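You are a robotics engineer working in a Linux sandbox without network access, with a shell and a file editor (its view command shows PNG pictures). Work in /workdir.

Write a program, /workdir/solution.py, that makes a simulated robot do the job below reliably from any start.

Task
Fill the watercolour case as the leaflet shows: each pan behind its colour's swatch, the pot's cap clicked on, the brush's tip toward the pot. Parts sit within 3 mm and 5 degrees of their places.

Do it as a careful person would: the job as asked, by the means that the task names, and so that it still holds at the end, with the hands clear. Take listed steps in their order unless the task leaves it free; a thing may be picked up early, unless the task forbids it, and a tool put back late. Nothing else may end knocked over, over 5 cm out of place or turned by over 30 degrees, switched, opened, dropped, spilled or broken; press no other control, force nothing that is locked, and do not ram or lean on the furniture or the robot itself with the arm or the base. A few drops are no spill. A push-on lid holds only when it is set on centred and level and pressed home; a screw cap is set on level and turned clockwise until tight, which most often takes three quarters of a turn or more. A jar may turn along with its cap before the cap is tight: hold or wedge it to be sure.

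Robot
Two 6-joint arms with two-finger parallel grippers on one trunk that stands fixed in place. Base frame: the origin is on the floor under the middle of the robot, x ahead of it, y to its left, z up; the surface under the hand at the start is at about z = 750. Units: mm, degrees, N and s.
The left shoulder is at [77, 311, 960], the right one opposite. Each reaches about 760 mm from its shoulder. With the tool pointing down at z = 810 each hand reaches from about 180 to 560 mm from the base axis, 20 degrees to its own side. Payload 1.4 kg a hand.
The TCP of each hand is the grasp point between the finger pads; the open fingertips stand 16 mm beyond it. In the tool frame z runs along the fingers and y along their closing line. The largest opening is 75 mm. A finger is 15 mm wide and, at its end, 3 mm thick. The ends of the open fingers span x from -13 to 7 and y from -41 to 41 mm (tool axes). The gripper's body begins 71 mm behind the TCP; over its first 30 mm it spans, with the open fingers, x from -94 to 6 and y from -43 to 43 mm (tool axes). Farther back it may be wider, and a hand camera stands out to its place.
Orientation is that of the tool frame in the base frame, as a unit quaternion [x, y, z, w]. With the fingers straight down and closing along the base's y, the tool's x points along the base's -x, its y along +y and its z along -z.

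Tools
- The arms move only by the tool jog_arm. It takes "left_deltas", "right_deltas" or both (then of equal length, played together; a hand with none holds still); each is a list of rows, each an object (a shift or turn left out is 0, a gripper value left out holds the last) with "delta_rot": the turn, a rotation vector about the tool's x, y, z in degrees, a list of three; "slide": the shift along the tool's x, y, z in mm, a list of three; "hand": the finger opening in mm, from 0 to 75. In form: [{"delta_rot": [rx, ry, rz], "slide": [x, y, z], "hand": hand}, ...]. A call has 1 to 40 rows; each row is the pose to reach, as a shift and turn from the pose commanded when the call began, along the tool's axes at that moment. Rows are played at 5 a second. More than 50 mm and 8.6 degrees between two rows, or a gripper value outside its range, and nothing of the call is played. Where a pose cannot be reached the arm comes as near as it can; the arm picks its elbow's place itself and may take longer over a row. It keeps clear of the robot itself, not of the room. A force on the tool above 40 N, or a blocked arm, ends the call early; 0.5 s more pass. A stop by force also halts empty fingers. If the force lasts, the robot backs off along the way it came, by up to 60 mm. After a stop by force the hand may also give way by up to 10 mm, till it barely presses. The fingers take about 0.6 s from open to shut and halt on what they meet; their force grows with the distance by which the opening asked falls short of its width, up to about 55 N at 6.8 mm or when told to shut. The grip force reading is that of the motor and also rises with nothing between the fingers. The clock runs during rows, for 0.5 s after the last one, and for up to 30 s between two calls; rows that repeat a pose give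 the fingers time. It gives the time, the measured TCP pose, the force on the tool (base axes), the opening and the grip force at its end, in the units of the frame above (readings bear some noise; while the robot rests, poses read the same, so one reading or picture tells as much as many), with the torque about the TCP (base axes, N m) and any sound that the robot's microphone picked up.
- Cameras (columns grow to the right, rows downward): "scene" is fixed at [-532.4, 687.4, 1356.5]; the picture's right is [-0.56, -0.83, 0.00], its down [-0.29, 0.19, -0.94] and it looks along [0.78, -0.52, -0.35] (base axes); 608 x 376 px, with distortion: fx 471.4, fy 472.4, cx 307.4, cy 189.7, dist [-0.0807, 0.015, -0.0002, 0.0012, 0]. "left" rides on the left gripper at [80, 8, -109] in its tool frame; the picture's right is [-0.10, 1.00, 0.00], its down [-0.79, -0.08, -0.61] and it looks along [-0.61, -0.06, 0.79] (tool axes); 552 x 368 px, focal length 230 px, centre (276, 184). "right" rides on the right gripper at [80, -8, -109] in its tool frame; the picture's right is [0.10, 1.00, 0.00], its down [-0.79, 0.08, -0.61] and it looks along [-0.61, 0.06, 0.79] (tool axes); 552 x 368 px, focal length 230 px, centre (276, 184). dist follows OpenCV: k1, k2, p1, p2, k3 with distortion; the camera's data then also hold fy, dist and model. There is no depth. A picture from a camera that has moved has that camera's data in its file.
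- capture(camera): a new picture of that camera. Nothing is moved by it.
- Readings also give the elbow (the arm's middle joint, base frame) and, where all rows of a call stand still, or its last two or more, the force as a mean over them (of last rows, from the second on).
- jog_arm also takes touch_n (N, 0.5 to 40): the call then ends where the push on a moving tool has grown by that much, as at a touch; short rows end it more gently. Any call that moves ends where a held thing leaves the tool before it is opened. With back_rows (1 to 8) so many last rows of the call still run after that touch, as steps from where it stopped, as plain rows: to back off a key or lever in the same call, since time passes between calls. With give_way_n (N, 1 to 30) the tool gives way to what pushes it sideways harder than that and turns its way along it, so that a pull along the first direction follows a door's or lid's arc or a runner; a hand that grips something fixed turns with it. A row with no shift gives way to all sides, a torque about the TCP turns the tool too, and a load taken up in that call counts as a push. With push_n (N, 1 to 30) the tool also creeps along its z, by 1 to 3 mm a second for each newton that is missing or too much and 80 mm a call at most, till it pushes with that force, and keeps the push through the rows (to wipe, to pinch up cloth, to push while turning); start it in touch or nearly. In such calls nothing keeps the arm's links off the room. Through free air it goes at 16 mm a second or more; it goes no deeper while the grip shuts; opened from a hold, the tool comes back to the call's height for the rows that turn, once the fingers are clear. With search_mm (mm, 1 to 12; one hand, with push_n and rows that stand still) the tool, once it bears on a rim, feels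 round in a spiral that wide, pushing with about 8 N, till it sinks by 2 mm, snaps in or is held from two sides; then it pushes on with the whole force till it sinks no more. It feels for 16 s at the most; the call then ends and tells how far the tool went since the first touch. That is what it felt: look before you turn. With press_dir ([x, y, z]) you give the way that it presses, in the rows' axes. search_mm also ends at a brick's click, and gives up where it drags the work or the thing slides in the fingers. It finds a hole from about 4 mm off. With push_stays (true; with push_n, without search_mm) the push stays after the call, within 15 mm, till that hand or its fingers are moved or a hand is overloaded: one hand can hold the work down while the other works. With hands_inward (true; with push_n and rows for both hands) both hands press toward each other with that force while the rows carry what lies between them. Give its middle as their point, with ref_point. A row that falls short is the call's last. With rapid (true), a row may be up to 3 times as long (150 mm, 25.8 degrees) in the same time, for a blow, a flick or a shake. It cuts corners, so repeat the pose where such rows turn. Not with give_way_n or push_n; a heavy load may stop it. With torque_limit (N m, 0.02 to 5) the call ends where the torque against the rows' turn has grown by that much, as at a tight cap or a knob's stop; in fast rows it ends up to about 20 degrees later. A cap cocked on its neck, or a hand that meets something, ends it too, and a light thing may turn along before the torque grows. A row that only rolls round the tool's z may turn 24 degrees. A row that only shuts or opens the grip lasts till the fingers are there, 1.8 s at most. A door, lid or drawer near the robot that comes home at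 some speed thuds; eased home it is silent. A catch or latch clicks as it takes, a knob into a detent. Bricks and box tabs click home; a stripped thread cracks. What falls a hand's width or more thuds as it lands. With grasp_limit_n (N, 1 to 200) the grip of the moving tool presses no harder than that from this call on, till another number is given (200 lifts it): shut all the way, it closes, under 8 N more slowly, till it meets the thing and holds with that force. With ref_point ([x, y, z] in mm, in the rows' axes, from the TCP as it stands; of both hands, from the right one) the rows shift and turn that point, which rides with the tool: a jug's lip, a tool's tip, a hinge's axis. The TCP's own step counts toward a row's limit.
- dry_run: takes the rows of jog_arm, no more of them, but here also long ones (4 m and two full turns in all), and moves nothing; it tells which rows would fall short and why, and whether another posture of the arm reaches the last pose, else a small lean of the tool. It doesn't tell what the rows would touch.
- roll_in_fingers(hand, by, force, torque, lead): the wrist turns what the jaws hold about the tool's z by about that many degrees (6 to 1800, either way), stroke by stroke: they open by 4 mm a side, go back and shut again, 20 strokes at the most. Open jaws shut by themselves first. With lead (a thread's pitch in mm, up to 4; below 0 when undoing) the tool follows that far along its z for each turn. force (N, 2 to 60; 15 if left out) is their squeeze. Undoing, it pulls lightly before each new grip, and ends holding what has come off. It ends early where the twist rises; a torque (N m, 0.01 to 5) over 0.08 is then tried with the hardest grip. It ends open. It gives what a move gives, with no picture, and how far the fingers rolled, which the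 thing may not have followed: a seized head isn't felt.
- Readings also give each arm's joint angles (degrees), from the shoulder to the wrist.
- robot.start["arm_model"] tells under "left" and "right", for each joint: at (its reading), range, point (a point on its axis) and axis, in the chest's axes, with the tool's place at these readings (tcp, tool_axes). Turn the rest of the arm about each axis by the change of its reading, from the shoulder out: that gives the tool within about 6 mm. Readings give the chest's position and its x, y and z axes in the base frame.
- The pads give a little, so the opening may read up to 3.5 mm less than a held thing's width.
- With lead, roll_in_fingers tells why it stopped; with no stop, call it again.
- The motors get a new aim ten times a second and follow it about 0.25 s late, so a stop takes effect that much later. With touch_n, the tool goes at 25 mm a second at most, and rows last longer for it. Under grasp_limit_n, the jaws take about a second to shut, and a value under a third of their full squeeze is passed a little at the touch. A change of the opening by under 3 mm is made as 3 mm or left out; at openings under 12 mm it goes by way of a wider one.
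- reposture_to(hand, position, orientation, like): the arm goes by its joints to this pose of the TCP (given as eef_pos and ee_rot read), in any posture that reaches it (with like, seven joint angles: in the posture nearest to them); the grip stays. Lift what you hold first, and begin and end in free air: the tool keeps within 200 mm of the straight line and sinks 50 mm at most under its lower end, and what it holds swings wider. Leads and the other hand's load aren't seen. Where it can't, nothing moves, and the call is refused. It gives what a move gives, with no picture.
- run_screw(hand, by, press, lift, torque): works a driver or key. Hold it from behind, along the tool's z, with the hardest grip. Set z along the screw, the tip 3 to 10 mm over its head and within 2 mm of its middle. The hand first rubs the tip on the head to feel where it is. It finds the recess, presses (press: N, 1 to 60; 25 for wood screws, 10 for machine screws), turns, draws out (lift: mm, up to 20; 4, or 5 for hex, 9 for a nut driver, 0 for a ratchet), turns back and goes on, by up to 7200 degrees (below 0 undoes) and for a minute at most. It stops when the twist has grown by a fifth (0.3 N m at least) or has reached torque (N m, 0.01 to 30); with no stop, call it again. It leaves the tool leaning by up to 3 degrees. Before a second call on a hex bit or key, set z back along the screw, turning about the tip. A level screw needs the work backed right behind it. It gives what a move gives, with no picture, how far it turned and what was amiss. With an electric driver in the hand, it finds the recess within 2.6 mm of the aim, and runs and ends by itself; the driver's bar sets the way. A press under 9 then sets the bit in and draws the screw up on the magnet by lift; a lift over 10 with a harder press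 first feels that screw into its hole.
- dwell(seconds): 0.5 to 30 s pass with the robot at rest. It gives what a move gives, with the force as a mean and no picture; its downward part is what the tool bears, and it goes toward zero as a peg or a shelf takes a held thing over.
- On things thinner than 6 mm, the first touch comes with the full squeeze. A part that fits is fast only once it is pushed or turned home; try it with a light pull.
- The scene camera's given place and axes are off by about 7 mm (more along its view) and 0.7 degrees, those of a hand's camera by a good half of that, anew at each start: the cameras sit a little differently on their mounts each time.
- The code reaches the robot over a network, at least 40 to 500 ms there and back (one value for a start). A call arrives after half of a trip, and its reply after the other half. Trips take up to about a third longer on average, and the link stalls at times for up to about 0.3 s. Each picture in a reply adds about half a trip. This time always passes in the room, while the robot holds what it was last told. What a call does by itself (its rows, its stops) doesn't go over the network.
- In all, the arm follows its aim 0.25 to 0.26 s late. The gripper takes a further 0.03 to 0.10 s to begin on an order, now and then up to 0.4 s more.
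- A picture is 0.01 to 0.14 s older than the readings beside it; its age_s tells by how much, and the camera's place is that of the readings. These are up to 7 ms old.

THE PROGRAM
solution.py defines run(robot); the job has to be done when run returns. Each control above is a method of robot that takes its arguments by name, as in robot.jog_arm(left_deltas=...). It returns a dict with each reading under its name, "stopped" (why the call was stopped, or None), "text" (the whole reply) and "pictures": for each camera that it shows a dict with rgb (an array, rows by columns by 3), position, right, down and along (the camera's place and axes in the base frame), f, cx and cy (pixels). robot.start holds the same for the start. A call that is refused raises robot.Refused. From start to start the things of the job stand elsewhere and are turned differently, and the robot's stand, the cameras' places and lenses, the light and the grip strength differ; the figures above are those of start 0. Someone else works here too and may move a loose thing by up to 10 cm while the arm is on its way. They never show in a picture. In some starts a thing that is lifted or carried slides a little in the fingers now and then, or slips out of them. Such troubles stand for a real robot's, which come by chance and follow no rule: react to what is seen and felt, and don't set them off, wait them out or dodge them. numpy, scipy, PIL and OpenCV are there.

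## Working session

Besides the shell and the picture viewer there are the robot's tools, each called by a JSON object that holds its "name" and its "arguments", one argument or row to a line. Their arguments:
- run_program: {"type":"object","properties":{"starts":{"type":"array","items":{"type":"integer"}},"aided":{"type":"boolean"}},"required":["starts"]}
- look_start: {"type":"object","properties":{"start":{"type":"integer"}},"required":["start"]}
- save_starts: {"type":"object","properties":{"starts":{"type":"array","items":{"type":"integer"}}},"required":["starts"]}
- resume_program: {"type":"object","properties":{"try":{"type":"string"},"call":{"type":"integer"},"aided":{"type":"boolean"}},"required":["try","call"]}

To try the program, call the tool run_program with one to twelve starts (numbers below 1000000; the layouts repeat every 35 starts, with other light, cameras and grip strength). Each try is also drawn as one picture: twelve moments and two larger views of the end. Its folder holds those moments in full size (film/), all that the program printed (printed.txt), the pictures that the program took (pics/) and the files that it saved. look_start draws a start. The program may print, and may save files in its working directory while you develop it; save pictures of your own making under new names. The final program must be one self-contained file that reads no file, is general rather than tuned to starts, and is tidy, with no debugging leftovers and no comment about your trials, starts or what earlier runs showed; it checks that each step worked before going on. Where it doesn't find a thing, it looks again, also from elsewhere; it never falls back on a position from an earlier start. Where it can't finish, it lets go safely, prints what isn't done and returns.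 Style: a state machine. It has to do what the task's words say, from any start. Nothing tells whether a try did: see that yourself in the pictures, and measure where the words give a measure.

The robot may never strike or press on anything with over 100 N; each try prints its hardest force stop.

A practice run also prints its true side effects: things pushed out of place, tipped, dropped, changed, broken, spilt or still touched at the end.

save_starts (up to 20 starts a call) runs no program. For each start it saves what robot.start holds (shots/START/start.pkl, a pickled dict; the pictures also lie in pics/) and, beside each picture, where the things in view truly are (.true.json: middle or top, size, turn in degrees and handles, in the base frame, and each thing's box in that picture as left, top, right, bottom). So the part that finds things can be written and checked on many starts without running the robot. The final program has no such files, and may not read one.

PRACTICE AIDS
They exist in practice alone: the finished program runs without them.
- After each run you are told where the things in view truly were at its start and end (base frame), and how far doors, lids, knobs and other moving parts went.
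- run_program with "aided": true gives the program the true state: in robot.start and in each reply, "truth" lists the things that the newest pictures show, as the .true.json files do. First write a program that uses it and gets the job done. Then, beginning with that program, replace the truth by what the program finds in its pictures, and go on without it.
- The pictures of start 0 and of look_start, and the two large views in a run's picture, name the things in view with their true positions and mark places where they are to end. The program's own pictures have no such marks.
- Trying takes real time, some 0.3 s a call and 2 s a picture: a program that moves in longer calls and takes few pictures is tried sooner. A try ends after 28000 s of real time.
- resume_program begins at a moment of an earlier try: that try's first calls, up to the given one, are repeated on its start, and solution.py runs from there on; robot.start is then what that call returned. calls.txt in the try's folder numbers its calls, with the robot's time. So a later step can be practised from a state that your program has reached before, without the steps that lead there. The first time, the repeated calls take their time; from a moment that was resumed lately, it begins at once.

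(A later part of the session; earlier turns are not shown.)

```bash
cd /workdir && cat src/d_arm.py
```

```text
# ---------------------------------------------------------------- an arm

class Trouble(Exception):
    """A step did not go as planned."""


class Arm:
    """An arm's motion in the world's frame. Its readings are off, so it carries a model
    of their errors (joint offsets and a shift of its base), fitted to sightings of the case."""

    JOINTS = [0, 1, 3, 4, 5, 6]
    STRAIGHTEST_ELBOW = 22
    ERROR_SPREAD = np.array([6, 3, 3, 3, 3, 3, 25, 25, 25])
    SIGHTING_SPREAD = np.array([0.8, 0.8, 0.8, 0.2, 0.2, 0.2])

    def __init__(self, robot, name):
        self.robot, self.name, self.side = robot, name, 1 if name == "left" else -1
        model = robot.start["arm_model"][name]
        chest = pose(robot.start["chest position"], np.transpose(robot.start["chest axes"]))
        self.zero, self.limits, points, axes = (np.array(model[key], float)[self.JOINTS]
                                                for key in ("at", "range", "point", "axis"))
        self.limits[2, 0] = self.STRAIGHTEST_ELBOW
        self.points, self.axes = apply(chest, points), unit(axes @ chest[:3, :3].T)
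        self.tool_at_zero = twist(untwist(chest @ pose(model["tcp"], np.transpose(model["tool_axes"]))))
        self.mount = camera_mount(self.side)
        self.error, self.trim, self.sightings = np.zeros(9), np.eye(4), []
        self.parked = True
        self.take_readings(robot.start)

    def chain(self, joints):
        """The tool's pose at these joint angles, and its Jacobian."""
        T, points, axes = np.eye(4), [], []
        for point, axis, angle in zip(self.points, self.axes, joints - self.zero):
            points.append(T[:3, :3] @ point + T[:3, 3])
            axes.append(T[:3, :3] @ axis)
            R = rotation(axis * angle)
            T = T @ pose(point - R @ point, R)
        T = T @ self.tool_at_zero
        return T, np.vstack([np.cross(axes, T[:3, 3] - points).T * RAD, np.transpose(axes)])

    def invert(self, T, joints):
        weights, last = np.array([1, 1, 1, 4, 4, 4]), np.inf
        for _ in range(40):
            reached, jacobian = self.chain(joints)
            miss, A = gap(reached, T) * weights, jacobian * weights[:, None]
            size = np.linalg.norm(miss)
            if size < 0.02 or abs(last - size) < 0.002 * size:
                break
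            step = np.linalg.solve(A.T @ A + 0.02 * np.eye(6), A.T @ miss)
            joints, last = joints + step * min(1, 25 / np.abs(step).max()), size
            joints[2] = max(joints[2], self.STRAIGHTEST_ELBOW - 5)
        return joints, size < 0.3

    def predict(self, joints):
        return pose(self.error[6:]) @ self.chain(joints + self.error[:6])[0]

    @property
    def tool(self):
        return self.trim @ self.predict(self.joints)

    def solve(self, T):
        """The joint readings for a pose of the tool, and how many degrees they have to spare."""
        T = pose(-self.error[6:]) @ inverse(self.trim) @ T
        if np.linalg.norm(apply(T, (-44, 0, -180)) - self.points[1]) > 620:
            return self.joints, -np.inf
        joints, reached = self.invert(T, np.array([20, 50, 70, 50, 90, 0.0]))
        joints = joints - self.error[:6]
        spare = np.minimum(joints - self.limits[:, 0], self.limits[:, 1] - joints)
        spare[2] /= 3
        return joints, spare.min() if reached else -np.inf

    def sighted(self, tool, exact):
        """Takes in where the tool was seen to be."""
        if exact:
            self.sightings = [(joints, T) for joints, T in self.sightings if np.abs(joints - self.joints).max() > 4]
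            self.sightings.append((self.joints, tool))
            for _ in range(3):
                rows, misses = [np.diag(1 / self.ERROR_SPREAD)], [-self.error / self.ERROR_SPREAD]
                for joints, T in self.sightings:
                    jacobian = np.c_[self.chain(joints + self.error[:6])[1], np.eye(6, 3)]
                    rows.append(jacobian / self.SIGHTING_SPREAD[:, None])
                    misses.append(gap(self.predict(joints), T) / self.SIGHTING_SPREAD)
                self.error = self.error + np.linalg.lstsq(np.vstack(rows), np.concatenate(misses), rcond=None)[0]
        self.trim = tool @ inverse(self.predict(self.joints))

    def take_readings(self, reply):
        name = self.name
        self.reading = pose(reply[name + "_eef_pos"], Rotation.from_quat(reply[name + "_ee_rot"]).as_matrix())
        self.joints = self.invert(self.reading, np.array(reply[name + "_joint angles"], float)[self.JOINTS])[0]
        self.opening = reply[name + "_grip_width"]

    def jog(self, rows, **options):
        reply = self.robot.jog_arm(**{self.name + "_deltas": rows}, **options)
        self.take_readings(reply)
        if reply["stopped"]:
            raise Trouble(reply["stopped"])
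        return reply

    def follow(self, stops, pace, opening=None):
        """Goes through poses given as the arm reads them, by at most `pace` a row."""
        poses = [self.reading]
        for stop in stops:
            last, step = poses[-1], untwist(inverse(poses[-1]) @ stop)
            count = 1 + int(max(np.linalg.norm(step[:3]) / pace, np.linalg.norm(step[3:]) / 7))
            poses += [last @ twist(step * (k + 1) / count) for k in range(count)]
        poses += poses[-1:] * 2
        hand = {} if opening is None else {"hand": float(opening)}
        for first in range(0, len(poses) - 1, 24):
            steps = [untwist(inverse(poses[first]) @ T) for T in poses[first + 1:first + 25]]
            self.jog([{"slide": step[:3].tolist(), "delta_rot": step[3:].tolist(), **hand} for step in steps])

    def joints_for(self, T):
        joints, spare = self.solve(T)
        if spare < -1:
            raise Trouble("out of reach")
        return joints

    def move(self, T, pace=10, opening=None):
        """A short, straight move."""
        self.follow([self.chain(self.joints_for(T))[0]], pace, opening)

    def lift(self, height, pace=10):
        """Goes straight up, as far as the arm reaches."""
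        for share in (1, 0.7, 0.4):
            if self.solve(raised(self.tool, share * height))[1] > -1:
                return self.move(raised(self.tool, share * height), pace)
        self.move(self.tool @ pose(-Z * height), pace)

    def travel(self, T, headroom, pace, opening=None):
        """A long move. `headroom` tells by how much a pose on the way has to be raised."""
        self.trim, self.parked = np.eye(4), False
        start, joints = self.tool, self.joints_for(T)
        count = 2 + int(max(distance(start, T) / 20, np.abs(joints - self.joints).max() / 5))
        shares = np.linspace(0, 1, count)
        route = [self.joints + share * (joints - self.joints) for share in shares]
        poses = [self.predict(joints) for joints in route]
        rises = np.array([start[2, 3] + share * (T[2, 3] - start[2, 3]) - P[2, 3] for share, P in zip(shares, poses)])
        extra = np.pad([headroom(raised(P, rise)) for P, rise in zip(poses, rises)], 1)
        rises += np.max([extra[:-2], extra[1:-1], extra[2:]], axis=0)
        stops = [raised(self.chain(joints)[0], rise) for joints, rise in zip(route, rises)]
        self.follow(stops + [self.chain(joints)[0]], pace, opening)

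    def open(self, opening):
        self.jog([{"hand": float(opening)}] * 2)

    def shut(self, force):
        self.jog([{"hand": 0.0}] * 3, grasp_limit_n=force)

    def capture(self):
        return View(self.robot.capture(camera=self.name)["pictures"][self.name], self.tool, self.mount, self.opening)

    def measure_mount(self):
        """Finds where the camera sits on the hand, from the fingers' outlines."""
        views = []
        for opening in (14, 40, 75):
            self.open(opening)
            views.append(self.capture())
        tool = views[0].tool
        for view in views:
            view.tool = tool
        result = fit(views, finger_edges, tool, (4, 4, 4, 0.3, 0.3, 0.3), (20, 14, 8, 4, 3, 2), screens=lambda view: [])
        if result.quality > 0.5:
            self.mount = inverse(result.pose) @ tool @ self.mount
        return result.quality > 0.5
```

```bash
cd /workdir && cat src/e_world.py
```

```text
# ---------------------------------------------------------------- what is known of the scene

Place = namedtuple("Place", "name shape seat")
PLACES = [Place(name + " pan", PAN, pose(SWATCHES[name] + POCKET_FROM_SWATCH)) for name in PAINTS] + [
    Place("water pot", POT, pose(RING)),
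    Place("pot cap", CAP, pose(RING + Z * 36)),
    Place("brush", BRUSH, pose(BRUSH_SEAT, rotation(Z * -90)))]

LYING = (10, 10, 0.6, 0.3, 0.3, 10)       # slack of a part that lies on a known level
UPRIGHT = (10, 10, 10, 0.5, 0.5, 10)      # ... on any level
ASKEW = (5, 5, 5, 12, 12, 10)             # ... anyhow
IN_HAND = (3, 0.5, 3, 1, 5, 1)            # ... between the fingers, along the tool's axes


class Thing:
    def __init__(self, shape, T):
        self.shape, self.pose = shape, T
        self.place = None                 # where it is seated
        self.askew = False                # it lies on something else than the mat or the table
        self.colours = []


def paint_colour(view, T):
    """A pan's paint as a share of its white rim's brightness, and how uneven the paint is."""
    grid = apply(T, list(itertools.product(np.linspace(-14, 14, 9), np.linspace(-8, 8, 5), [18])))
    grid = grid[view.shows(grid, view.hand(), 0)]
    if len(grid) < 10:
        return None, np.inf
    paint = view.sample(view.project(grid)[None])[0]
    across = [(x, side * y, 18) for x in np.linspace(-16, 16, 9) for side in (1, -1) for y in np.linspace(11.5, 14, 6)]
    rim = view.sample(view.project(apply(T, across)).reshape(-1, 6, 2)).max(axis=1)
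    white = np.percentile(rim.mean(axis=1), 70)
    middle = np.median(paint, axis=0)
    return middle / white, np.percentile(np.abs(paint - middle).max(axis=1), 90) / white


def colour_costs(colours):
    """How badly a pan's colour samples go with each paint. Glare adds white to a sample."""
    paints, costs = np.array(list(PAINTS.values())) / 225, []
    for colour in colours:
        glare = np.linspace(0, 0.8, 17)[:, None, None]
        misses = colour - (paints + glare * (1 - paints))
        brightness = misses.mean(axis=2)
        hue = np.square(misses - brightness[..., None]).sum(axis=2)
        costs.append(np.log1p((hue / 0.06 ** 2 + (brightness / 0.12) ** 2 + 4 * glare[..., 0]).min(axis=0) / 2))
    return np.mean(costs, axis=0)


class World:
    def __init__(self):
        self.case = None
        self.things = []
        self.stands = []
        self.held, self.hold = None, None     # the part in the fingers, and its pose in the tool's frame

    def height(self, level):
        return self.case[2, 3] + level

    def over_case(self, T, margin=0):
        x, y, _ = apply(inverse(self.case), T[:3, 3])
        return abs(x) < CASE_X + margin and abs(y) < CASE_Y + margin

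    def seated(self, place):
        return next((thing for thing in self.things if thing.place is place), None)

    def parts(self, skip=None):
        return [(thing.pose, thing.shape.solid) for thing in self.things if thing not in (skip, self.held)]

    def obstacles(self, skip=None):
        fixed = GROUND + [CASE_FLOOR] + CASE_FRAME + CASE_FITTINGS
        return [(self.case, solid) for solid in fixed] + self.stands + self.parts(skip)

    def clearance(self, tool, opening, skip):
        points = apply(tool, hand_points(opening))
        points = points[points[:, 2] < self.height(70)]
        return min(solid.clearance(apply(inverse(T), points)).min() for T, solid in self.obstacles(skip))

    def headroom(self, tool):
        """By how much the hand and its load have to rise to pass over all things."""
        if self.case is None:
            return 0
        points, rise = apply(tool, hand_points(45)), 0
        if self.held:
            points = np.vstack([points, apply(tool @ self.hold, self.held.shape.solid.skin)])
        for T, solid in self.obstacles():
            local, top = apply(inverse(T), points)[:, :2], apply(T, solid.corners)[:, 2].max()
            low, high = solid.corners[:, :2].min(axis=0) - 10, solid.corners[:, :2].max(axis=0) + 10
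            rise = (top + 6 - points[((local > low) & (local < high)).all(axis=1), 2]).max(initial=rise)
        return rise

    def fit_case(self, view, guess, slack):
        shift = guess @ inverse(guess if self.case is None else self.case)
        seated = [thing for thing in self.things if thing.place and thing.shape is PAN]
        screens = [(guess, solid) for solid in CASE_FITTINGS] + [(shift @ T, solid) for T, solid in self.parts()]
        if self.held:
            screens.append((view.tool @ self.hold, self.held.shape.solid))

        def edges(view, eye):
            return np.vstack([case_edges(eye)] + [moved(inverse(self.case) @ thing.pose, PAN.paint_edges[::2])
                                                  for thing in seated])

        return fit([view], edges, guess, slack, (8, 4, 2, 1.5), view.tool, lambda view: view.hand() + screens)

    def anchor(self, arm, view):
        """Corrects the view's and the arm's pose by the case; tells whether enough of it shows."""
        practised = len(arm.sightings) >= 4
        result = self.fit_case(view, self.case, (2, 2, 2, 0.5, 0.5, 0.5)) if practised else None
        if result is None or result.quality < 0.55:
            guess = guess_case(view)
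            result = guess is not None and tilt(guess) < 15 and self.fit_case(view, guess, (30, 30, 30, 5, 5, 5))
            if not result or result.quality < 0.65 or result.support < 0.2:
                return False
            if self.case is None:
                self.case = levelled(result.pose)
            elif practised and (np.abs(gap(self.case, result.pose)) > (8, 8, np.inf, np.inf, np.inf, 2.5)).any():
                self.shift_case(levelled(result.pose, self.height(0)))
        elif result.support < 0.06:
            return False
        view.tool = self.case @ inverse(result.pose) @ view.tool
        arm.sighted(view.tool, exact=(result.spread < (0.3, 0.3, 0.3, 0.1, 0.1, 0.1)).all())
        return True

    def shift_case(self, case):
        for thing in self.things:
            if thing.place:
                thing.pose = case @ inverse(self.case) @ thing.pose
        self.case = case

    def settle(self, view, shape, guess):
        """Fits a part that lies upright, on the mat or the table where its size agrees with that."""
        free = fit([view], shape.edges, guess, UPRIGHT)
        heights = np.array([self.height(level + lift) for level in (MAT, TABLE) for lift in shape.lies_at])
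        height = heights[np.abs(heights - free.pose[2, 3]).argmin()]
        if free.quality < 0.5 or self.over_case(free.pose, 5):
            return free, True
        face = view.project(apply(free.pose, Z * shape.face))[None]
        guess = levelled(pose(view.on_plane(face, height + shape.face)[0], free.pose[:3, :3]), height)
        level = fit([view], shape.edges, guess, LYING, (3, 2, 1.5))
        return (level, False) if level.quality > free.quality - 0.15 else (free, True)

    def notice(self, view):
        """Takes in all loose parts that a picture shows."""
        for shape in (PAN, POT, CAP, BRUSH):
            for outline in outlines(view, shape, self.height(MAT + shape.lies_at[-1] + shape.face)):
                if distance(outline, view.camera) > 380:
                    continue
                result, askew = max((self.settle(view, shape, seed) for seed in shape.seeds(outline)),
                                    key=lambda found: found[0].quality * found[0].support)
                if result.quality > shape.least_quality and result.support > 0.6 and not askew:
                    self.record(view, shape, result.pose)

    def record(self, view, shape, T):
        colour, unevenness = paint_colour(view, T) if shape is PAN else (None, 0)
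        if unevenness > 0.15:
            return
        thing = next((t for t in self.things if t.shape is shape and (shape is not PAN or distance(t.pose, T) < 18)), None)
        if thing is None:
            thing = Thing(shape, T)
            self.things.append(thing)
        if not thing.place:
            thing.pose = T
            thing.colours.append(colour)
        if shape is BRUSH and T[2, 3] > self.height(MAT + 12):
            self.stands = [(T, solid) for solid in BRUSH.stands]

    def thing_for(self, place):
        """The loose part that belongs in a place, if it is known."""
        loose = [thing for thing in self.things if thing.shape is place.shape and not thing.place]
        if place.shape is not PAN or not loose:
            return loose[0] if loose else None
        empty = [k for k in range(len(PAINTS)) if not self.seated(PLACES[k])]
        costs = np.transpose([colour_costs(thing.colours)[empty] for thing in loose])
        _, choices = linear_sum_assignment(np.c_[costs, np.full((len(empty),) * 2, 2.5)])
        choice = choices[[PLACES[k].name for k in empty].index(place.name)]
        return loose[choice] if choice < len(loose) else None
```

```bash
cd /workdir && cat src/f_job.py src/z_dev.py; cat replay.py
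```

```text
# ---------------------------------------------------------------- the job

class State(enum.Enum):
    SURVEY = enum.auto()      # calibrate the arms, find the case and the parts
    CHOOSE = enum.auto()      # take up the leaflet's next step
    SEARCH = enum.auto()      # look for a part that is not where it was
    PLAN = enum.auto()        # choose arm, grip and destination
    PICK = enum.auto()
    PUT = enum.auto()
    CHECK = enum.auto()       # see where the part has come to lie
    PRESS = enum.auto()       # click the cap on
    RECOVER = enum.auto()
    FINISH = enum.auto()
    DONE = enum.auto()


Plan = namedtuple("Plan", "cost arm grip pick_stance opening put_stance spare")

HOVER = 27                    # height of a carried part above the case's floor
BACK_OFF = pose(-Z * 45)
MOST_TRIES = 7


class Job:
    def __init__(self, robot):
        self.arms = [Arm(robot, "left"), Arm(robot, "right")]
        self.world = World()
        self.place = self.thing = self.way = None
        self.tries = dict.fromkeys((place.name for place in PLACES), 0)
        self.clicked = False

    def run(self):
        state = State.SURVEY
        while state is not State.DONE:
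            state = self.step(state)

    def step(self, state):
        try:
            return getattr(self, state.name.lower())()
        except Trouble as trouble:
            print(f"{state.name.lower()}: {trouble}")
            return State.RECOVER

    # ---- looking and moving

    def look(self):
        view = self.arm.capture()
        view.anchored = self.world.anchor(self.arm, view)
        return view

    def travel(self, T, opening=None):
        self.arm.travel(T, self.world.headroom, 25 if self.world.held else 45, opening)

    def park(self):
        arm = self.arm
        if not arm.parked:
            self.travel(pose(arm.points[0] * (X + Y) + (230, arm.side * 90, 950)) @ leaning(0))
            arm.parked = True

    def use(self, arm):
        if arm is not self.arm:
            self.park()
            self.arm = arm

    def aim(self, point, away, bearing):
        """Points the camera at a spot, from about that far and that way. Tells whether it could."""
        for swing, pitch in sorted(itertools.product((0, -20, 20, -40, 40), (10, 18, 26, 34, 42)),
                                   key=lambda option: abs(option[0]) + option[1]):
            T = pose(point) @ turn(Z * (bearing + swing)) @ leaning(pitch) @ pose(-Z * away)
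            if self.arm.solve(T)[1] > 2:
                self.travel(T, 75)
                return True
        return False

    # ---- states

    def survey(self):
        for arm in self.arms:
            self.use(arm)
            if not self.find_case():
                return State.FINISH
            for x, y, away, bearing in ((-30, 60, 110, -45), (-20, 90, 100, 10), (-40, 240, 130, -35),
                                        (-40, 270, 120, 35), (70, 250, 120, 0)):
                if self.aim(apply(self.world.case, (x, arm.side * y, 0)), away, arm.side * bearing):
                    view = self.look()
                    if view.anchored or len(arm.sightings) >= 2:
                        self.world.notice(view)
        return State.CHOOSE

    def find_case(self):
        arm, measured = self.arm, False
        for x, y in ((500, 20), (480, 180), (400, 0), (580, 120), (460, -120), (400, 300)):
            spot = (x, arm.side * y, 760) if self.world.case is None or measured else self.world.case[:3, 3]
            if self.aim(spot, 160, -arm.side * 15):
                measured = measured or arm.measure_mount()
                if measured and self.look().anchored:
                    return True
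        return False

    def choose(self):
        for place in PLACES:
            if not self.world.seated(place) and self.tries[place.name] < MOST_TRIES:
                if place.shape is CAP and not self.world.seated(PLACES[-3]):
                    continue
                self.place, self.thing = place, self.world.thing_for(place)
                self.tries[place.name] += 1
                return State.PLAN if self.thing else State.SEARCH
        return State.FINISH

    def search(self):
        self.tries[self.place.name] = MOST_TRIES
        return State.CHOOSE

    def destination(self, spare):
        world, shape = self.world, self.place.shape
        if spare:
            spot = apply(world.case, (-CASE_X - 80, 0, TABLE + shape.lies_at[0])) * (X + Z)
            return pose(spot, world.case[:3, :3] @ self.place.seat[:3, :3])
        if shape is CAP:
            return raised(world.seated(PLACES[-3]).pose, self.place.seat[2, 3])
        return world.case @ self.place.seat

    def stances(self, arm, T, grip, opening):
        """The ways in which an arm can have that grip on the part at pose T, the cheapest first."""
        options = []
        for stance in self.thing.shape.symmetries:
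            tool = T @ stance @ grip
            spare = arm.solve(tool)[1]
            if spare > 2:
                spare = min(spare, arm.solve(raised(tool, max(15, self.world.height(HOVER) - T[2, 3])))[1])
            if spare > 2:
                room = self.world.clearance(tool, opening, self.thing)
                if room > -1.5:
                    lean = 180 - tilt(tool)
                    options.append((max(0, 9 - spare) / 4 + max(0, 3 - room) / 2 + lean / 60, stance))
        return min(options, key=lambda option: option[0], default=None)

    def best_plan(self, spare):
        thing, plans = self.thing, []
        for arm, (grip, cost) in itertools.product(self.arms, thing.shape.grips()):
            put = self.stances(arm, self.destination(spare), grip, thing.shape.width)
            for play in (14, 8, 3) if put else ():
                pick = self.stances(arm, thing.pose, grip, thing.shape.width + play)
                if pick:
                    total = cost + pick[0] + put[0] + (14 - play) / 8
                    plans.append(Plan(total, arm, grip, pick[1], thing.shape.width + play, put[1], spare))
        return min(plans, key=lambda plan: plan.cost, default=None)

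    def plan(self):
        self.way = self.best_plan(spare=False) or self.best_plan(spare=True)
        if self.way is None:
            print(f"no way to take the {self.place.name}")
            self.tries[self.place.name] = MOST_TRIES
            return State.CHOOSE
        return State.PICK

    def grasp_pose(self):
        return self.thing.pose @ self.way.pick_stance @ self.way.grip

    def relocate(self, view):
        """Measures the part where it was last seen. Tells whether it is still there."""
        thing = self.thing
        result, thing.askew = self.world.settle(view, thing.shape, thing.pose)
        if result.quality < 0.6 or result.support < 0.3:
            return False
        thing.pose = result.pose
        return True

    def pick(self):
        thing, plan, world = self.thing, self.way, self.world
        self.use(plan.arm)
        arm = self.arm
        self.travel(self.grasp_pose() @ BACK_OFF, max(plan.opening, 40))
        if not self.relocate(self.look()):
            world.things.remove(thing)
            return State.SEARCH
        arm.move(self.grasp_pose() @ pose(-Z * 16), 20, plan.opening)
        for back in (0, 0, 0):
            if not self.relocate(self.look()):
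                raise Trouble("the part is out of sight")
            miss = untwist(inverse(arm.tool) @ self.grasp_pose())
            if (np.abs(miss) < (2, 1.5, 1.2, 2, 3, 2)).all():
                break
            arm.move(self.grasp_pose())
        arm.shut(thing.shape.squeeze)
        if abs(arm.opening - thing.shape.width + 1) > 4:
            raise Trouble("the fingers closed on nothing")
        world.held, world.hold = thing, inverse(arm.tool) @ thing.pose @ plan.pick_stance
        world.hold[1, 3] = 0
        self.measure_hold(self.look())
        arm.lift(max(15, world.height(HOVER) - thing.pose[2, 3]))
        return State.PUT

    def measure_hold(self, view):
        world = self.world
        result = fit([view], world.held.shape.edges, view.tool @ world.hold, IN_HAND, pivot=view.tool,
                     screens=lambda view: view.hand() if world.held.shape is BRUSH else [])
        if result.quality < 0.5:
            raise Trouble("the part does not show between the fingers")
        world.hold = inverse(view.tool) @ result.pose

    def miss(self, goal):
        self.measure_hold(self.look())
        return untwist(inverse(goal) @ self.arm.tool @ self.world.hold)

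    def steer(self, goal, tolerance, rounds):
        """Moves the held part to a pose by sight. Tells whether it got there."""
        for _ in range(rounds):
            self.arm.move(goal @ inverse(self.world.hold), 8)
            if (np.abs(self.miss(goal)) < tolerance).all():
                return True
        return False

    def put(self):
        world, arm, shape = self.world, self.arm, self.thing.shape
        goal = self.destination(self.way.spare) @ self.way.put_stance
        above = raised(goal, max(shape.rim + 10, world.height(HOVER) - goal[2, 3]))
        self.travel(above @ inverse(world.hold))
        self.miss(above)
        if not self.way.spare:
            self.steer(raised(goal, shape.rim + 2.5), (0.6, 0.6, 1.5, 2, 2, 1), 6)
        self.steer(raised(goal, 1.2), (2, 2, 1.5, 4, 4, 3), 2)
        self.thing.pose = goal @ inverse(self.way.put_stance)
        world.held = None
        arm.open(arm.opening + (3.2 if shape is PAN else 7))
        arm.lift(18, 6)
        arm.move(arm.tool @ pose(-Z * 20), 20, max(50, shape.width + 20))
        return State.CHECK

    def check(self):
        thing = self.thing
        view = self.look()
        if self.way.spare:
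            self.relocate(view)
            return State.CHOOSE
        result = fit([view], thing.shape.edges, thing.pose, LYING)
        thing.pose, thing.place = result.pose, self.place
        return State.PRESS if thing.shape is CAP else State.CHOOSE

    def press(self):
        return State.CHOOSE

    def recover(self):
        self.arm.open(self.arm.opening + 4 if self.arm.opening < 70 else 75)
        self.world.held = None
        self.arm.lift(30)
        return State.FINISH

    def finish(self):
        self.park()
        missing = [place.name for place in PLACES if not self.world.seated(place)]
        print("Not done: " + ", ".join(missing) if missing else "The case is filled.")
        return State.DONE


def run(robot):
    Job(robot).run()


# ======================= development only =======================
import pickle, sys, time, traceback
np.set_printoptions(precision=2, suppress=True, linewidth=220)
class Rec:
    def __init__(s, r): s.r, s.start, s.log, s.n = r, r.start, [], 0; s.Refused = getattr(r, 'Refused', Exception)
    def jog_arm(s, **k):
        o = s.r.jog_arm(**k); s.n += 1
        s.log.append(('jog', k, {a: b for a, b in o.items() if a != 'pictures'}))
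        ex = [l for l in o['text'].split('\n') if not l.startswith(('left_', 'right_', 'clock', 'chest', 'left joints', 'right joints'))]
        if ex or o['stopped']: print('   #%d t=%s' % (s.n, o['clock']), ex)
        return o
    def capture(s, **k):
        o = s.r.capture(**k); s.n += 1; p = dict(o['pictures'][k['camera']]); p['rgb'] = cv2.imencode('.png', p['rgb'])[1]
        s.log.append(('cap', k, dict(pic=p, truth=o.get('truth'))))
        return o
R_ = None; FITS = []; OPT = {}
def C_(j, T): return untwist(inverse(j.world.case) @ T) if j.world.case is not None else untwist(T)
def wrap(cls, name, after):
    f = getattr(cls, name)
    def g(self, *a, **k):
        o = f(self, *a, **k); after(self, o, *a, **k); return o
    setattr(cls, name, g)
_fit = fit
def fit(views, edges_from, guess, *a, **k):
    o = _fit(views, edges_from, guess, *a, **k); FITS.append((R_.n, edges_from, o, views if OPT.get('keep') else None, [v.camera for v in views])); return o
_step = Job.step
def step(self, state):
    t = time.process_time()
    if state.name != 'CHOOSE': print('==', state.name, self.place and self.place.name, '#%d' % R_.n)
    o = _step(self, state)
    if state.name == 'SURVEY':
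        for a in self.arms: print(a.name, 'err', a.error, 'n', len(a.sightings), 'mount', untwist(inverse(camera_mount(a.side)) @ a.mount))
        for p in PLACES:
            th = self.world.thing_for(p); print('  ', p.name, th and (C_(self, th.pose)[[0, 1, 2, 5]], len(th.colours), th.shape is PAN and colour_costs(th.colours)[PLACES.index(p)].round(2)))
        print('   things', len(self.world.things))
        if OPT.get('survey'): return State.DONE
    if state.name == 'PLAN' and self.way:
        w = self.way; print('   plan', w.arm.name, 'cost %.1f' % w.cost, 'pitch %.0f' % (180 - tilt(w.grip)), w.grip[:3, 3], 'open', w.opening, 'spare', w.spare, untwist(w.pick_stance)[3:], untwist(w.put_stance)[3:], 'cpu %.1f' % (time.process_time() - t))
    if state.name == 'CHECK': print('   check', untwist(inverse(self.destination(self.way.spare)) @ self.thing.pose), 'q%.2f' % FITS[-1][2].quality, '->', o.name)
    return o
Job.step = step
_anchor = World.anchor
def anchor(self, arm, view):
    t = view.tool; n = len(FITS); o = _anchor(self, arm, view); f = FITS[-1][2] if len(FITS) > n else None
    view.note = '#%d case %s' % (R_.n, ('%s q%.2f s%.2f' % (gap(t, view.tool).round(1), f.quality, f.support) if o else 'none' + (' q%.2f s%.2f' % (f.quality, f.support) if f else '')))
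    if OPT.get('looks') or not OPT.get('surveyed'): print('  ', view.note)
    OPT['view'] = view; return o
World.anchor = anchor
wrap(Job, 'survey', lambda s, o: OPT.update(surveyed=1))
wrap(Arm, 'measure_mount', lambda s, o: print('   mount q%.2f' % FITS[-1][2].quality))
wrap(Job, 'relocate', lambda s, o, v: print('  ', v.note, 'reloc', o, C_(s, s.thing.pose)[[0, 1, 2, 5]], 'q%.2f' % FITS[-1][2].quality, 'freez %.1f' % C_(s, FITS[-2][2].pose)[2], 'miss', untwist(inverse(s.arm.tool) @ s.grasp_pose()).round(1)))
wrap(Job, 'measure_hold', lambda s, o, v: print('  ', v.note, 'hold', untwist(inverse(s.way.grip @ s.world.hold)).round(1), 'q%.2f' % FITS[-1][2].quality, 'w', s.arm.opening, 'at', untwist(inverse(s.destination(s.way.spare) @ s.way.put_stance) @ v.tool @ s.world.hold).round(1)))
def run(robot):
    global R_
    R_ = Rec(robot); job = None
    try:
        job = OPT['job'] = Job(R_)
        for p in PLACES:
            if OPT.get('only') and not any(k in p.name for k in OPT['only']): job.tries[p.name] = 99
        job.run()
    except Exception: traceback.print_exc(file=sys.stdout)
    finally:
        if not OPT.get('replay'): pickle.dump((robot.start, R_.log), open('rec.pkl', 'wb'))
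        print('calls', R_.n, 'pics', sum(l[0] == 'cap' for l in R_.log), 'cpu %.0f' % time.process_time())
# replay.py run [call numbers to draw...]   env OPT='dict(...)'; uses the current src with the recorded replies
import sys,os,pickle
run_,nums=sys.argv[1],[int(a) for a in sys.argv[2:]]
exec(''.join(open('/workdir/src/'+f).read() for f in sorted(os.listdir('/workdir/src')) if f.endswith('.py')))
start,LOG=pickle.load(open(f'/workdir/runs/{run_}/rec.pkl','rb'))
class End(BaseException): pass
class Fake:
    Refused=RuntimeError
    def __init__(s): s.start=start; s.i=0; s.last=dict(start)
    def jog_arm(s,**k):
        if s.i<len(LOG) and LOG[s.i][0]=='jog':
            s.last=LOG[s.i][2]; s.i+=1; R_.n=s.i-1; return s.last
        R_.n=s.i-1; return dict(s.last,stopped=None,text='')
    def capture(s,camera):
        while s.i<len(LOG) and LOG[s.i][0]=='jog':
            s.last=LOG[s.i][2]; s.i+=1
            for a in OPT['job'].arms: a.take_readings(s.last)
        if s.i>=len(LOG) or LOG[s.i][1]['camera']!=camera or (nums and s.i>=max(nums)): raise End
        p=dict(LOG[s.i][2]['pic']); p['rgb']=cv2.imdecode(p['rgb'],1); s.i+=1; R_.n=s.i-1
        return dict(pictures={camera:p},truth=LOG[s.i-1][2]['truth'])
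def _cap(self):
    p=self.robot.capture(camera=self.name)["pictures"][self.name]; return View(p,self.tool,self.mount,self.opening)
Arm.capture=_cap
OPT.update(replay=1,keep=1); OPT.update(eval(os.environ.get('OPT','{}')))
DRAW={}
_f2=fit
def fit(views,edges_from,guess,slack,*a,**k):
    o=_f2(views,edges_from,guess,slack,*a,**k)
    if R_.n in nums:
        v=views[-1]; sc=float(os.environ.get('SC',1.5)); im=DRAW.setdefault(R_.n,cv2.resize(np.ascontiguousarray(v.rgb[:,:,::-1]),None,fx=sc,fy=sc,interpolation=cv2.INTER_CUBIC))
        if o.quality>=float(os.environ.get('Q',0.3)) and not (tuple(slack)==UPRIGHT and not os.environ.get('ALL')):
            scr=a[2] if len(a)>2 else k.get('screens',View.hand)
            E=moved(o.pose,edges_from(v,apply(inverse(o.pose),v.camera[:3,3]))); E=E[v.shows(E[:,:3],scr(v))]
            if len(E):
                n,t,s=v.match(E,1.5); uv=v.project(E[:,:3]); ok=(s>0)&(np.abs(((uv-t)*n).sum(1))<0.7)
                for q,g,e in zip(uv,ok,E): cv2.circle(im,tuple(np.round(((q+0.5)*sc-0.5)*4).astype(int)),4,(0,200,0) if g else (0,0,255) if e[13] else (255,0,0),-1,cv2.LINE_AA,2)
        if os.environ.get('V'): print('      fit',edges_from.__qualname__,C_(OPT['job'],o.pose).round(1),'q%.2f s%.2f'%(o.quality,o.support),o.spread.round(2))
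    return o
if __name__=='__main__':
    try: run(Fake())
    except End: pass
    if DRAW:
        ims=[]
        for n in sorted(DRAW):
            im=DRAW[n]
            if os.environ.get('CROP'): x0,y0,x1,y1=[int(float(a)*float(os.environ.get('SC',1.5))) for a in os.environ['CROP'].split(',')]; im=im[y0:y1,x0:x1].copy()
            cv2.putText(im,str(n),(5,22),0,0.7,(0,0,255),2); ims.append(im)
        nc=min(len(ims),int(os.environ.get('NC',2)))
        while len(ims)%nc: ims.append(ims[0]*0)
        cv2.imwrite('/workdir/tmp/a.png',np.vstack([np.hstack(ims[i:i+nc]) for i in range(0,len(ims),nc)]))
```

```bash
cd /workdir && ls; ls runs; ls shots | head -50; cat tmp/t3.py; ls tmp; cat shots/0/pics/*left*.true.json | head -60
```

```text
__pycache__
ba0.py
build.sh
case1.py
crop.py
e1.py
e2.py
e3.py
explib.py
fing0.py
fing1.py
kerr.py
kfit.py
kin.py
mont.py
pics
replay.py
runs
shots
show.py
solution.py
src
start0
tmp
vis0.py
vis1.py
002_start1
004_start0
005_start8
006_start0
006_start22
006_start4
007_start0
007_start4
008_start4
0
1
10
11
12
13
14
15
16
17
18
19
2
20
21
22
23
24
25
26
27
28
29
3
30
31
32
33
34
35
36
37
38
39
4
5
6
7
8
9
import sys,time,pickle,json
exec(''.join(open('/workdir/src/'+f).read() for f in('a_geometry.py','b_vision.py','c_models.py')))
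np.set_printoptions(precision=2,suppress=True,linewidth=200)
g,V=pickle.load(open('/workdir/tmp/views.pkl','rb')); rng=np.random.default_rng(0)
views=[]
for i,v in enumerate(V):
    if v['tag'] in('step','fing'): continue
    m=camera_mount(1 if v['h']=='left' else -1)
    view=View(dict(rgb=v['rgb'],f=229.9,cx=276,cy=184),pose(v['p'],v['R'])@inverse(m),m,v['last'][v['h']+'_grip_width']); view.v=v; views.append(view)
scr=lambda v:v.hand()+[(np.eye(4),s) for s in CASE_FITTINGS]
ce=lambda v,e:case_edges(e)
if __name__=='__main__':
  for reaches in ((8,4,2,1.5),(6,4,3,2,2),(4,3,3,2,2),(8,6,4,3,2,2)):
    for sig in (1,2):
        bad=0;n=0; rng=np.random.default_rng(0)
        for view in views[::2]:
            G=view.tool@twist(rng.normal(size=6)*sig*np.array([1,1,1,.25,.25,.25]))@inverse(view.tool)
            f=fit([view],ce,G,[2,2,2,.5,.5,.5],reaches,view.tool,scr); e=gap(view.tool,inverse(f.pose)@view.tool); n+=1; bad+=np.abs(e[:3]).max()>1.2
        print(reaches,sig,bad,n)
  Z_={}
  for view in views:
    for i,c,yaw in view.v['pans']:
        T=pose((*c,MAT),rotation(Z*yaw/RAD)); d=distance(T,view.camera)
        if d<300:
            f=fit([view],PAN.edges,T,(10,10,10,.5,.5,10))
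            if f.support>0.9: Z_.setdefault((view.v['run'][-7:],view.v['h'],int(d//50)*50),[]).append(((f.pose[:3,3]-T[:3,3])@unit(T[:3,3]-view.camera[:3,3]))/d*100)
  for k in sorted(Z_): print(k,len(Z_[k]),'range error %% %.2f +- %.2f'%(np.median(Z_[k]),np.std(Z_[k])))
a.png
b.png
cams0.pkl
col.py
fing.pkl
fingdata.pkl
jogs.py
o.py
ov.py
t1.py
t2.py
t3.py
v1.py
v2.py
v3.py
v4.py
views.pkl
{"time_s": 0.0, "things": [{"name": "yellow paint pan", "centre": [520.0, -245.0, 769.0], "size": [27.0, 40.0, 18.0], "yaw": -93.0, "tilt": 0, "foot_top_z": [760.0, 778.0], "box": [0, 243, 19, 260]}, {"name": "beige paint pan", "centre": [440.0, 212.0, 769.0], "size": [27.0, 40.0, 18.0], "yaw": -89.0, "tilt": 0, "foot_top_z": [760.0, 778.0], "box": [157, 193, 179, 215]}, {"name": "orange paint pan", "centre": [440.0, -379.0, 769.0], "size": [27.0, 40.0, 18.0], "yaw": -87.0, "tilt": 0, "foot_top_z": [760.0, 778.0]}, {"name": "red paint pan", "centre": [507.0, 270.0, 769.0], "size": [27.0, 40.0, 18.0], "yaw": 134.0, "tilt": 0, "foot_top_z": [760.0, 778.0]}, {"name": "pink paint pan", "centre": [422.0, 150.0, 769.0], "size": [27.0, 40.0, 18.0], "yaw": 41.0, "tilt": 0, "foot_top_z": [760.0, 778.0], "box": [124, 189, 148, 212]}, {"name": "purple paint pan", "centre": [520.0, -312.0, 769.0], "size": [27.0, 40.0, 18.0], "yaw": -82.0, "tilt": 0, "foot_top_z": [760.0, 778.0]}, {"name": "blue paint pan", "centre": [520.0, 212.0, 769.0], "size": [27.0, 40.0, 18.0], "yaw": -94.0, "tilt": 0, "foot_top_z": [760.0, 778.0]}, {"name": "teal paint pan", "centre": [520.0, -379.0, 769.0], "size": [27.0, 40.0, 18.0], "yaw": -92.0, "tilt": 0, "foot_top_z": [760.0, 778.0]}, {"name": "green paint pan", "centre": [440.0, -245.0, 769.0], "size": [27.0, 40.0, 18.0], "yaw": -88.0, "tilt": 0, "foot_top_z": [760.0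, 778.0]}, {"name": "brown paint pan", "centre": [520.0, 145.0, 769.0], "size": [27.0, 40.0, 18.0], "yaw": -84.0, "tilt": 0, "foot_top_z": [760.0, 778.0], "box": [144, 226, 156, 235]}, {"name": "grey paint pan", "centre": [440.0, -312.0, 769.0], "size": [27.0, 40.0, 18.0], "yaw": -98.0, "tilt": 0, "foot_top_z": [760.0, 778.0]}, {"name": "black paint pan", "centre": [440.0, 279.0, 769.0], "size": [27.0, 40.0, 18.0], "yaw": -99.0, "tilt": 0, "foot_top_z": [760.0, 778.0]}, {"name": "water pot", "centre": [610.0, -265.0, 782.0], "size": [40.0, 40.0, 43.0], "yaw": -90.0, "tilt": 0, "foot_top_z": [760.0, 803.0], "box": [6, 267, 38, 290]}, {"name": "mop brush", "centre": [620.0, 207.0, 778.0], "size": [13.0, 13.0, 187.0], "yaw": 54.0, "tilt": 90, "foot_top_z": [772.0, 785.0], "box": [222, 259, 236, 264]}, {"name": "pot cap", "centre": [610.0, -350.0, 767.0], "size": [43.0, 43.0, 14.0], "yaw": -90.0, "tilt": 0, "foot_top_z": [760.0, 774.0], "box": [0, 269, 12, 282]}, {"name": "blue t-shirt", "centre": [392.0, 741.0, 760.0], "corners": [[215.0, 580.0, 752.0], [505.0, 529.0, 754.0], [502.0, 917.0, 775.0], [192.0, 892.0, 752.0]], "top_z": 795.0, "own_corners": [[192.0, 892.0, 752.0], [215.0, 580.0, 752.0], [505.0, 529.0, 754.0], [489.0, 914.0, 751.0]], "lies_open": 0.56, "neck": [500.0, 741.0, 752.0], "box": [326, 0, 552, 207]}]}
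```

View /workdir/start0/pics/000_scene.png

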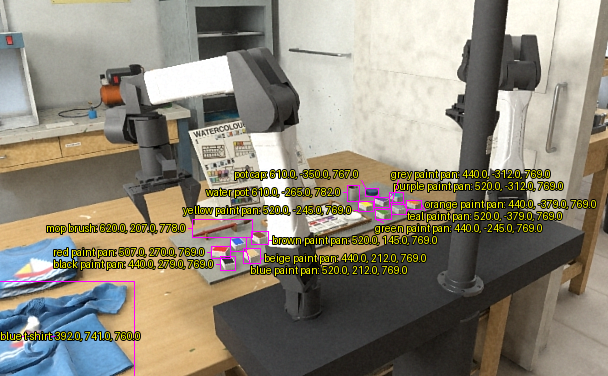

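```bash
cd /workdir && cat runs/007_start4/printed.txt | cut -c1-230; ls runs/007_start4 runs/007_start4/film
```

```text
== SURVEY None #0
   mount q0.88
   #9 case [-2.1 -8.7 -1.7  3.5 -0.9 -0. ] q0.98 s0.75
   #11 case [-0.2  0.7  0.6 -0.4 -0.5  0.1] q0.93 s0.76
   #13 case [ 0.1 -1.8  1.2 -0.3  0.  -0.1] q0.95 s0.82
   #15 case [ 1.4  1.5  3.6 -0.4  0.2  0.2] q0.81 s0.48
   #17 case none
   #19 case none
   mount q0.88
   #29 case [-3.9 -6.8  2.7 -0.3 -1.7  0.2] q0.93 s0.77
   #31 case [ 0.8 -0.  -0.1 -0.2 -0.1 -0.1] q0.90 s0.71
   #33 case [ 1.1  1.5 -0.3  0.1 -0.2  0.1] q0.95 s0.74
   #35 case [ 1.6  0.4  0.   0.2 -0.3 -0. ] q0.79 s0.55
   #37 case none q0.29 s0.18
   #39 case none
left err [ -0.32  -0.44   0.13   1.23   2.97  -1.26  -3.83 -21.85  -3.69] n 3 mount [-3.82  1.7   0.21 -0.12  0.15 -0.27]
right err [  1.16  -0.67   0.55  -1.05   1.66   0.25  -1.93 -12.57  -1.77] n 3 mount [-0.14 -2.03  5.24 -0.07 -0.24 -0.03]
   yellow pan None
   beige pan (array([-82.2 , 264.14,  -8.3 ,   0.66]), 3, np.float64(0.35))
   orange pan None
   red pan (array([ -1.02, 328.26,  -7.35,   6.84]), 4, np.float64(0.55))
   pink pan (array([-82.51, 198.06,  -8.69, 169.79]), 3, np.float64(0.68))
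   purple pan (array([  -2.15, -262.17,   -8.37,    8.14]), 2, np.float64(0.54))
   blue pan (array([ -1.57, 261.83,  -7.6 , 175.77]), 4, np.float64(0.69))
   teal pan (array([  -2.  , -328.85,   -8.36,  177.9 ]), 1, np.float64(0.59))
   green pan (array([ -70.66, -180.05,   -8.34,  166.31]), 2, np.float64(0.48))
   brown pan (array([ -1.82, 195.69,  -8.37,   5.54]), 4, np.float64(0.51))
   grey pan (array([ -83.62, -262.11,   -8.11,  172.  ]), 2, np.float64(0.88))
   black pan (array([-81.91, 330.84,  -7.86, 170.78]), 1, np.float64(0.45))
   water pot (array([  97.82, -211.98,  -18.5 ,   47.97]), 3, False)
   pot cap (array([  95.85, -302.  ,  -18.5 ,  134.15]), 4, False)
   brush (array([ 99.81, 257.42,   8.48, -91.24]), 1, False)
   things 13
== SEARCH yellow pan #39
== PLAN beige pan #39
   plan left cost 1.6 pitch 12 [-1.95  0.   27.23] open 41 spare False [0. 0. 0.] [0. 0. 0.] cpu 0.2
== PICK beige pan #39
   #42 case [-0.5  0.9  3.7 -0.6 -0.3  0.3] q0.77 s0.43 reloc True [-81.97 263.29  -6.72   1.09] q1.00 freez -5.7 miss [-0.3 -2.3 47.4 -0.6 -0.1 -0.1]
   #44 case [-1.9  2.2  1.1  0.2  0.   0.2] q0.66 s0.30 reloc True [-83.58 264.48  -5.5    1.11] q0.89 freez -4.8 miss [-0.5 -2.  15.1 -0.1  0.2 -0.2]
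   #46 case none q0.28 s0.10 reloc True [-83.53 264.74  -5.43   0.67] q0.74 freez -4.2 miss [-0.2  1.5  0.9  0.1 -0.3  0.6]
   #48 case none q0.46 s0.16 hold [-0.6  0.  -0.8  0.   1.2  0.2] q0.89 w 26.2 at [-107.5  182.3   -4.5   -0.    -1.1    1.2]
== PUT beige pan #49
   #51 case [-0.2  0.7 -0.5 -0.1 -0.1  0. ] q0.92 s0.40 hold [-0.8  0.  -0.7  0.2  1.5  0.3] q0.91 w 26.2 at [ 0.5 -0.4 27.3 -0.5 -0.7 -0.2]
   #53 case [-0.2  0.2  0.1 -0.1  0.2 -0.1] q0.91 s0.39 hold [-1.  -0.  -0.6  0.   1.6 -0. ] q0.87 w 26.2 at [0.2 0.2 7.6 0.1 0.2 0.4]
   #55 case [ 0.1  0.4 -0.  -0.1 -0.   0.1] q0.89 s0.37 hold [-0.7  0.1 -0.8  0.1  1.5  0.2] q0.87 w 26.2 at [-1.1  0.3  1.4  0.1  0.5  0.2]
== CHECK beige pan #58
   check [-0.87  0.34  0.72  0.01 -0.53 -0.11] q1.00 -> CHOOSE
== SEARCH orange pan #59
== PLAN red pan #59
   plan left cost 2.5 pitch 18 [-3.55  0.   26.94] open 41 spare False [0. 0. 0.] [0. 0. 0.] cpu 0.3
== PICK red pan #59
   #61 case none reloc True [ -1.83 329.48  -8.36   6.81] q1.00 freez -8.2 miss [ 0.6 -0.8 47.5  0.5 -0.4 -0.1]
   #63 case none reloc True [ -1.96 330.21  -8.5    6.95] q1.00 freez -8.5 miss [ 2.1  0.9 16.8 -0.2  0.2 -0.3]
   #65 case none reloc True [ -1.71 329.31  -8.6    6.86] q0.89 freez -8.8 miss [-0.1  0.5  0.2 -0.2 -0.1  0.2]
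   #67 case none hold [-0.6 -0.1 -0.6 -0.4  0.6 -0.1] q1.00 w 26.2 at [-24.5 312.4  -8.3   0.5  -1.2   7. ]
== PUT red pan #68
   #70 case [-1.3  0.9 -1.9  0.1  0.2 -0. ] q0.90 s0.44 hold [-0.7 -0.1 -0.6 -0.4  0.5 -0.1] q1.00 w 26.2 at [ 1.2 -0.6 25.8  0.   0.3 -0.3]
   #72 case [ 0.1 -0.2  0.6  0.1 -0.1 -0. ] q0.89 s0.44 hold [-0.3 -0.1 -0.9 -0.3  0.2  0.2] q1.00 w 26.2 at [-2.5  1.5  8.1 -0.1  0.3 -0.2]
   #74 case [ 0.8  1.4  0.1 -0.1 -0.1  0.1] q0.89 s0.43 hold [-0.  -0.  -0.8 -0.1 -0.2 -0. ] q1.00 w 26.2 at [ 1.3  0.4  9.4 -0.3  0.1  0.5]
   #76 case [ 0.3  0.8 -0.2  0.   0.1  0.1] q0.89 s0.43 hold [-0.2 -0.  -1.  -0.1  0.3  0.1] q1.00 w 26.2 at [-0.5  1.5  5.2 -0.  -0.3 -0.1]
   #78 case [ 0.3 -0.5  1.1 -0.1 -0.1  0.1] q0.89 s0.43 hold [-0.3  0.  -0.8 -0.1  0.1 -0. ] q0.94 w 26.2 at [ 1.4  0.2 10.   0.   0.1  0. ]
   #80 case [-0.2  0.4 -0.9  0.1  0.   0. ] q0.90 s0.44 hold [-0.8  0.1 -0.6  0.1  0.6 -0. ] q1.00 w 26.2 at [-0.6  0.1  4.8 -0.  -0.  -0.1]
   #82 case [-0.2  0.3 -0.5  0.1  0.1 -0. ] q0.90 s0.44 hold [-0.6  0.  -0.7 -0.1  0.4 -0.1] q1.00 w 26.2 at [-0.5 -0.2  7.2  0.2  0.1 -0. ]
   #84 case [-0.3 -1.   0.7 -0.  -0.1 -0. ] q0.89 s0.43 hold [-0.4 -0.  -0.9 -0.2  0.5 -0.2] q1.00 w 26.2 at [-1.3 -0.3  3.9  0.3 -0.2  0.3]
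   #86 case [-0.7 -1.5 -0.1 -0.  -0.  -0.3] q0.89 s0.43 hold [ 0.1 -0.1 -0.7 -0.2 -0.   0.2] q1.00 w 26.2 at [-1.8 -0.1  1.6  0.3  0.4 -0.6]
== CHECK red pan #89
   check [-1.1  -2.13  3.76 -0.11 -0.56 -0.13] q1.00 -> CHOOSE
== FINISH red pan #90
Not done: yellow pan, orange pan, pink pan, purple pan, blue pan, teal pan, green pan, brown pan, grey pan, black pan, water pot, pot cap, brush
calls 92 pics 40 cpu 6
runs/007_start4:
calls.txt
film
film.png
pics
printed.txt
rec.pkl
solution.py

runs/007_start4/film:
00_0s.png
01_12s.png
02_28s.png
03_36s.png
04_46s.png
05_63s.png
06_76s.png
07_88s.png
08_100s.png
09_106s.png
10_119s.png
11_133s.png
```

```bash
cd /workdir && OMP_NUM_THREADS=1 OPT='dict(only=["yellow","beige","orange","red"])' SC=1.4 timeout 200 python replay.py 007_start4 15 17 19 42 55 58 | tail -5
```

```text
   things 12
== PLAN yellow pan #39
   plan right cost 0.8 pitch 6 [-0.33  0.   27.35] open 41 spare True [  0.   0. 180.] [0. 0. 0.] cpu 0.5
== PICK yellow pan #39
calls 40 pics 18 cpu 4
```

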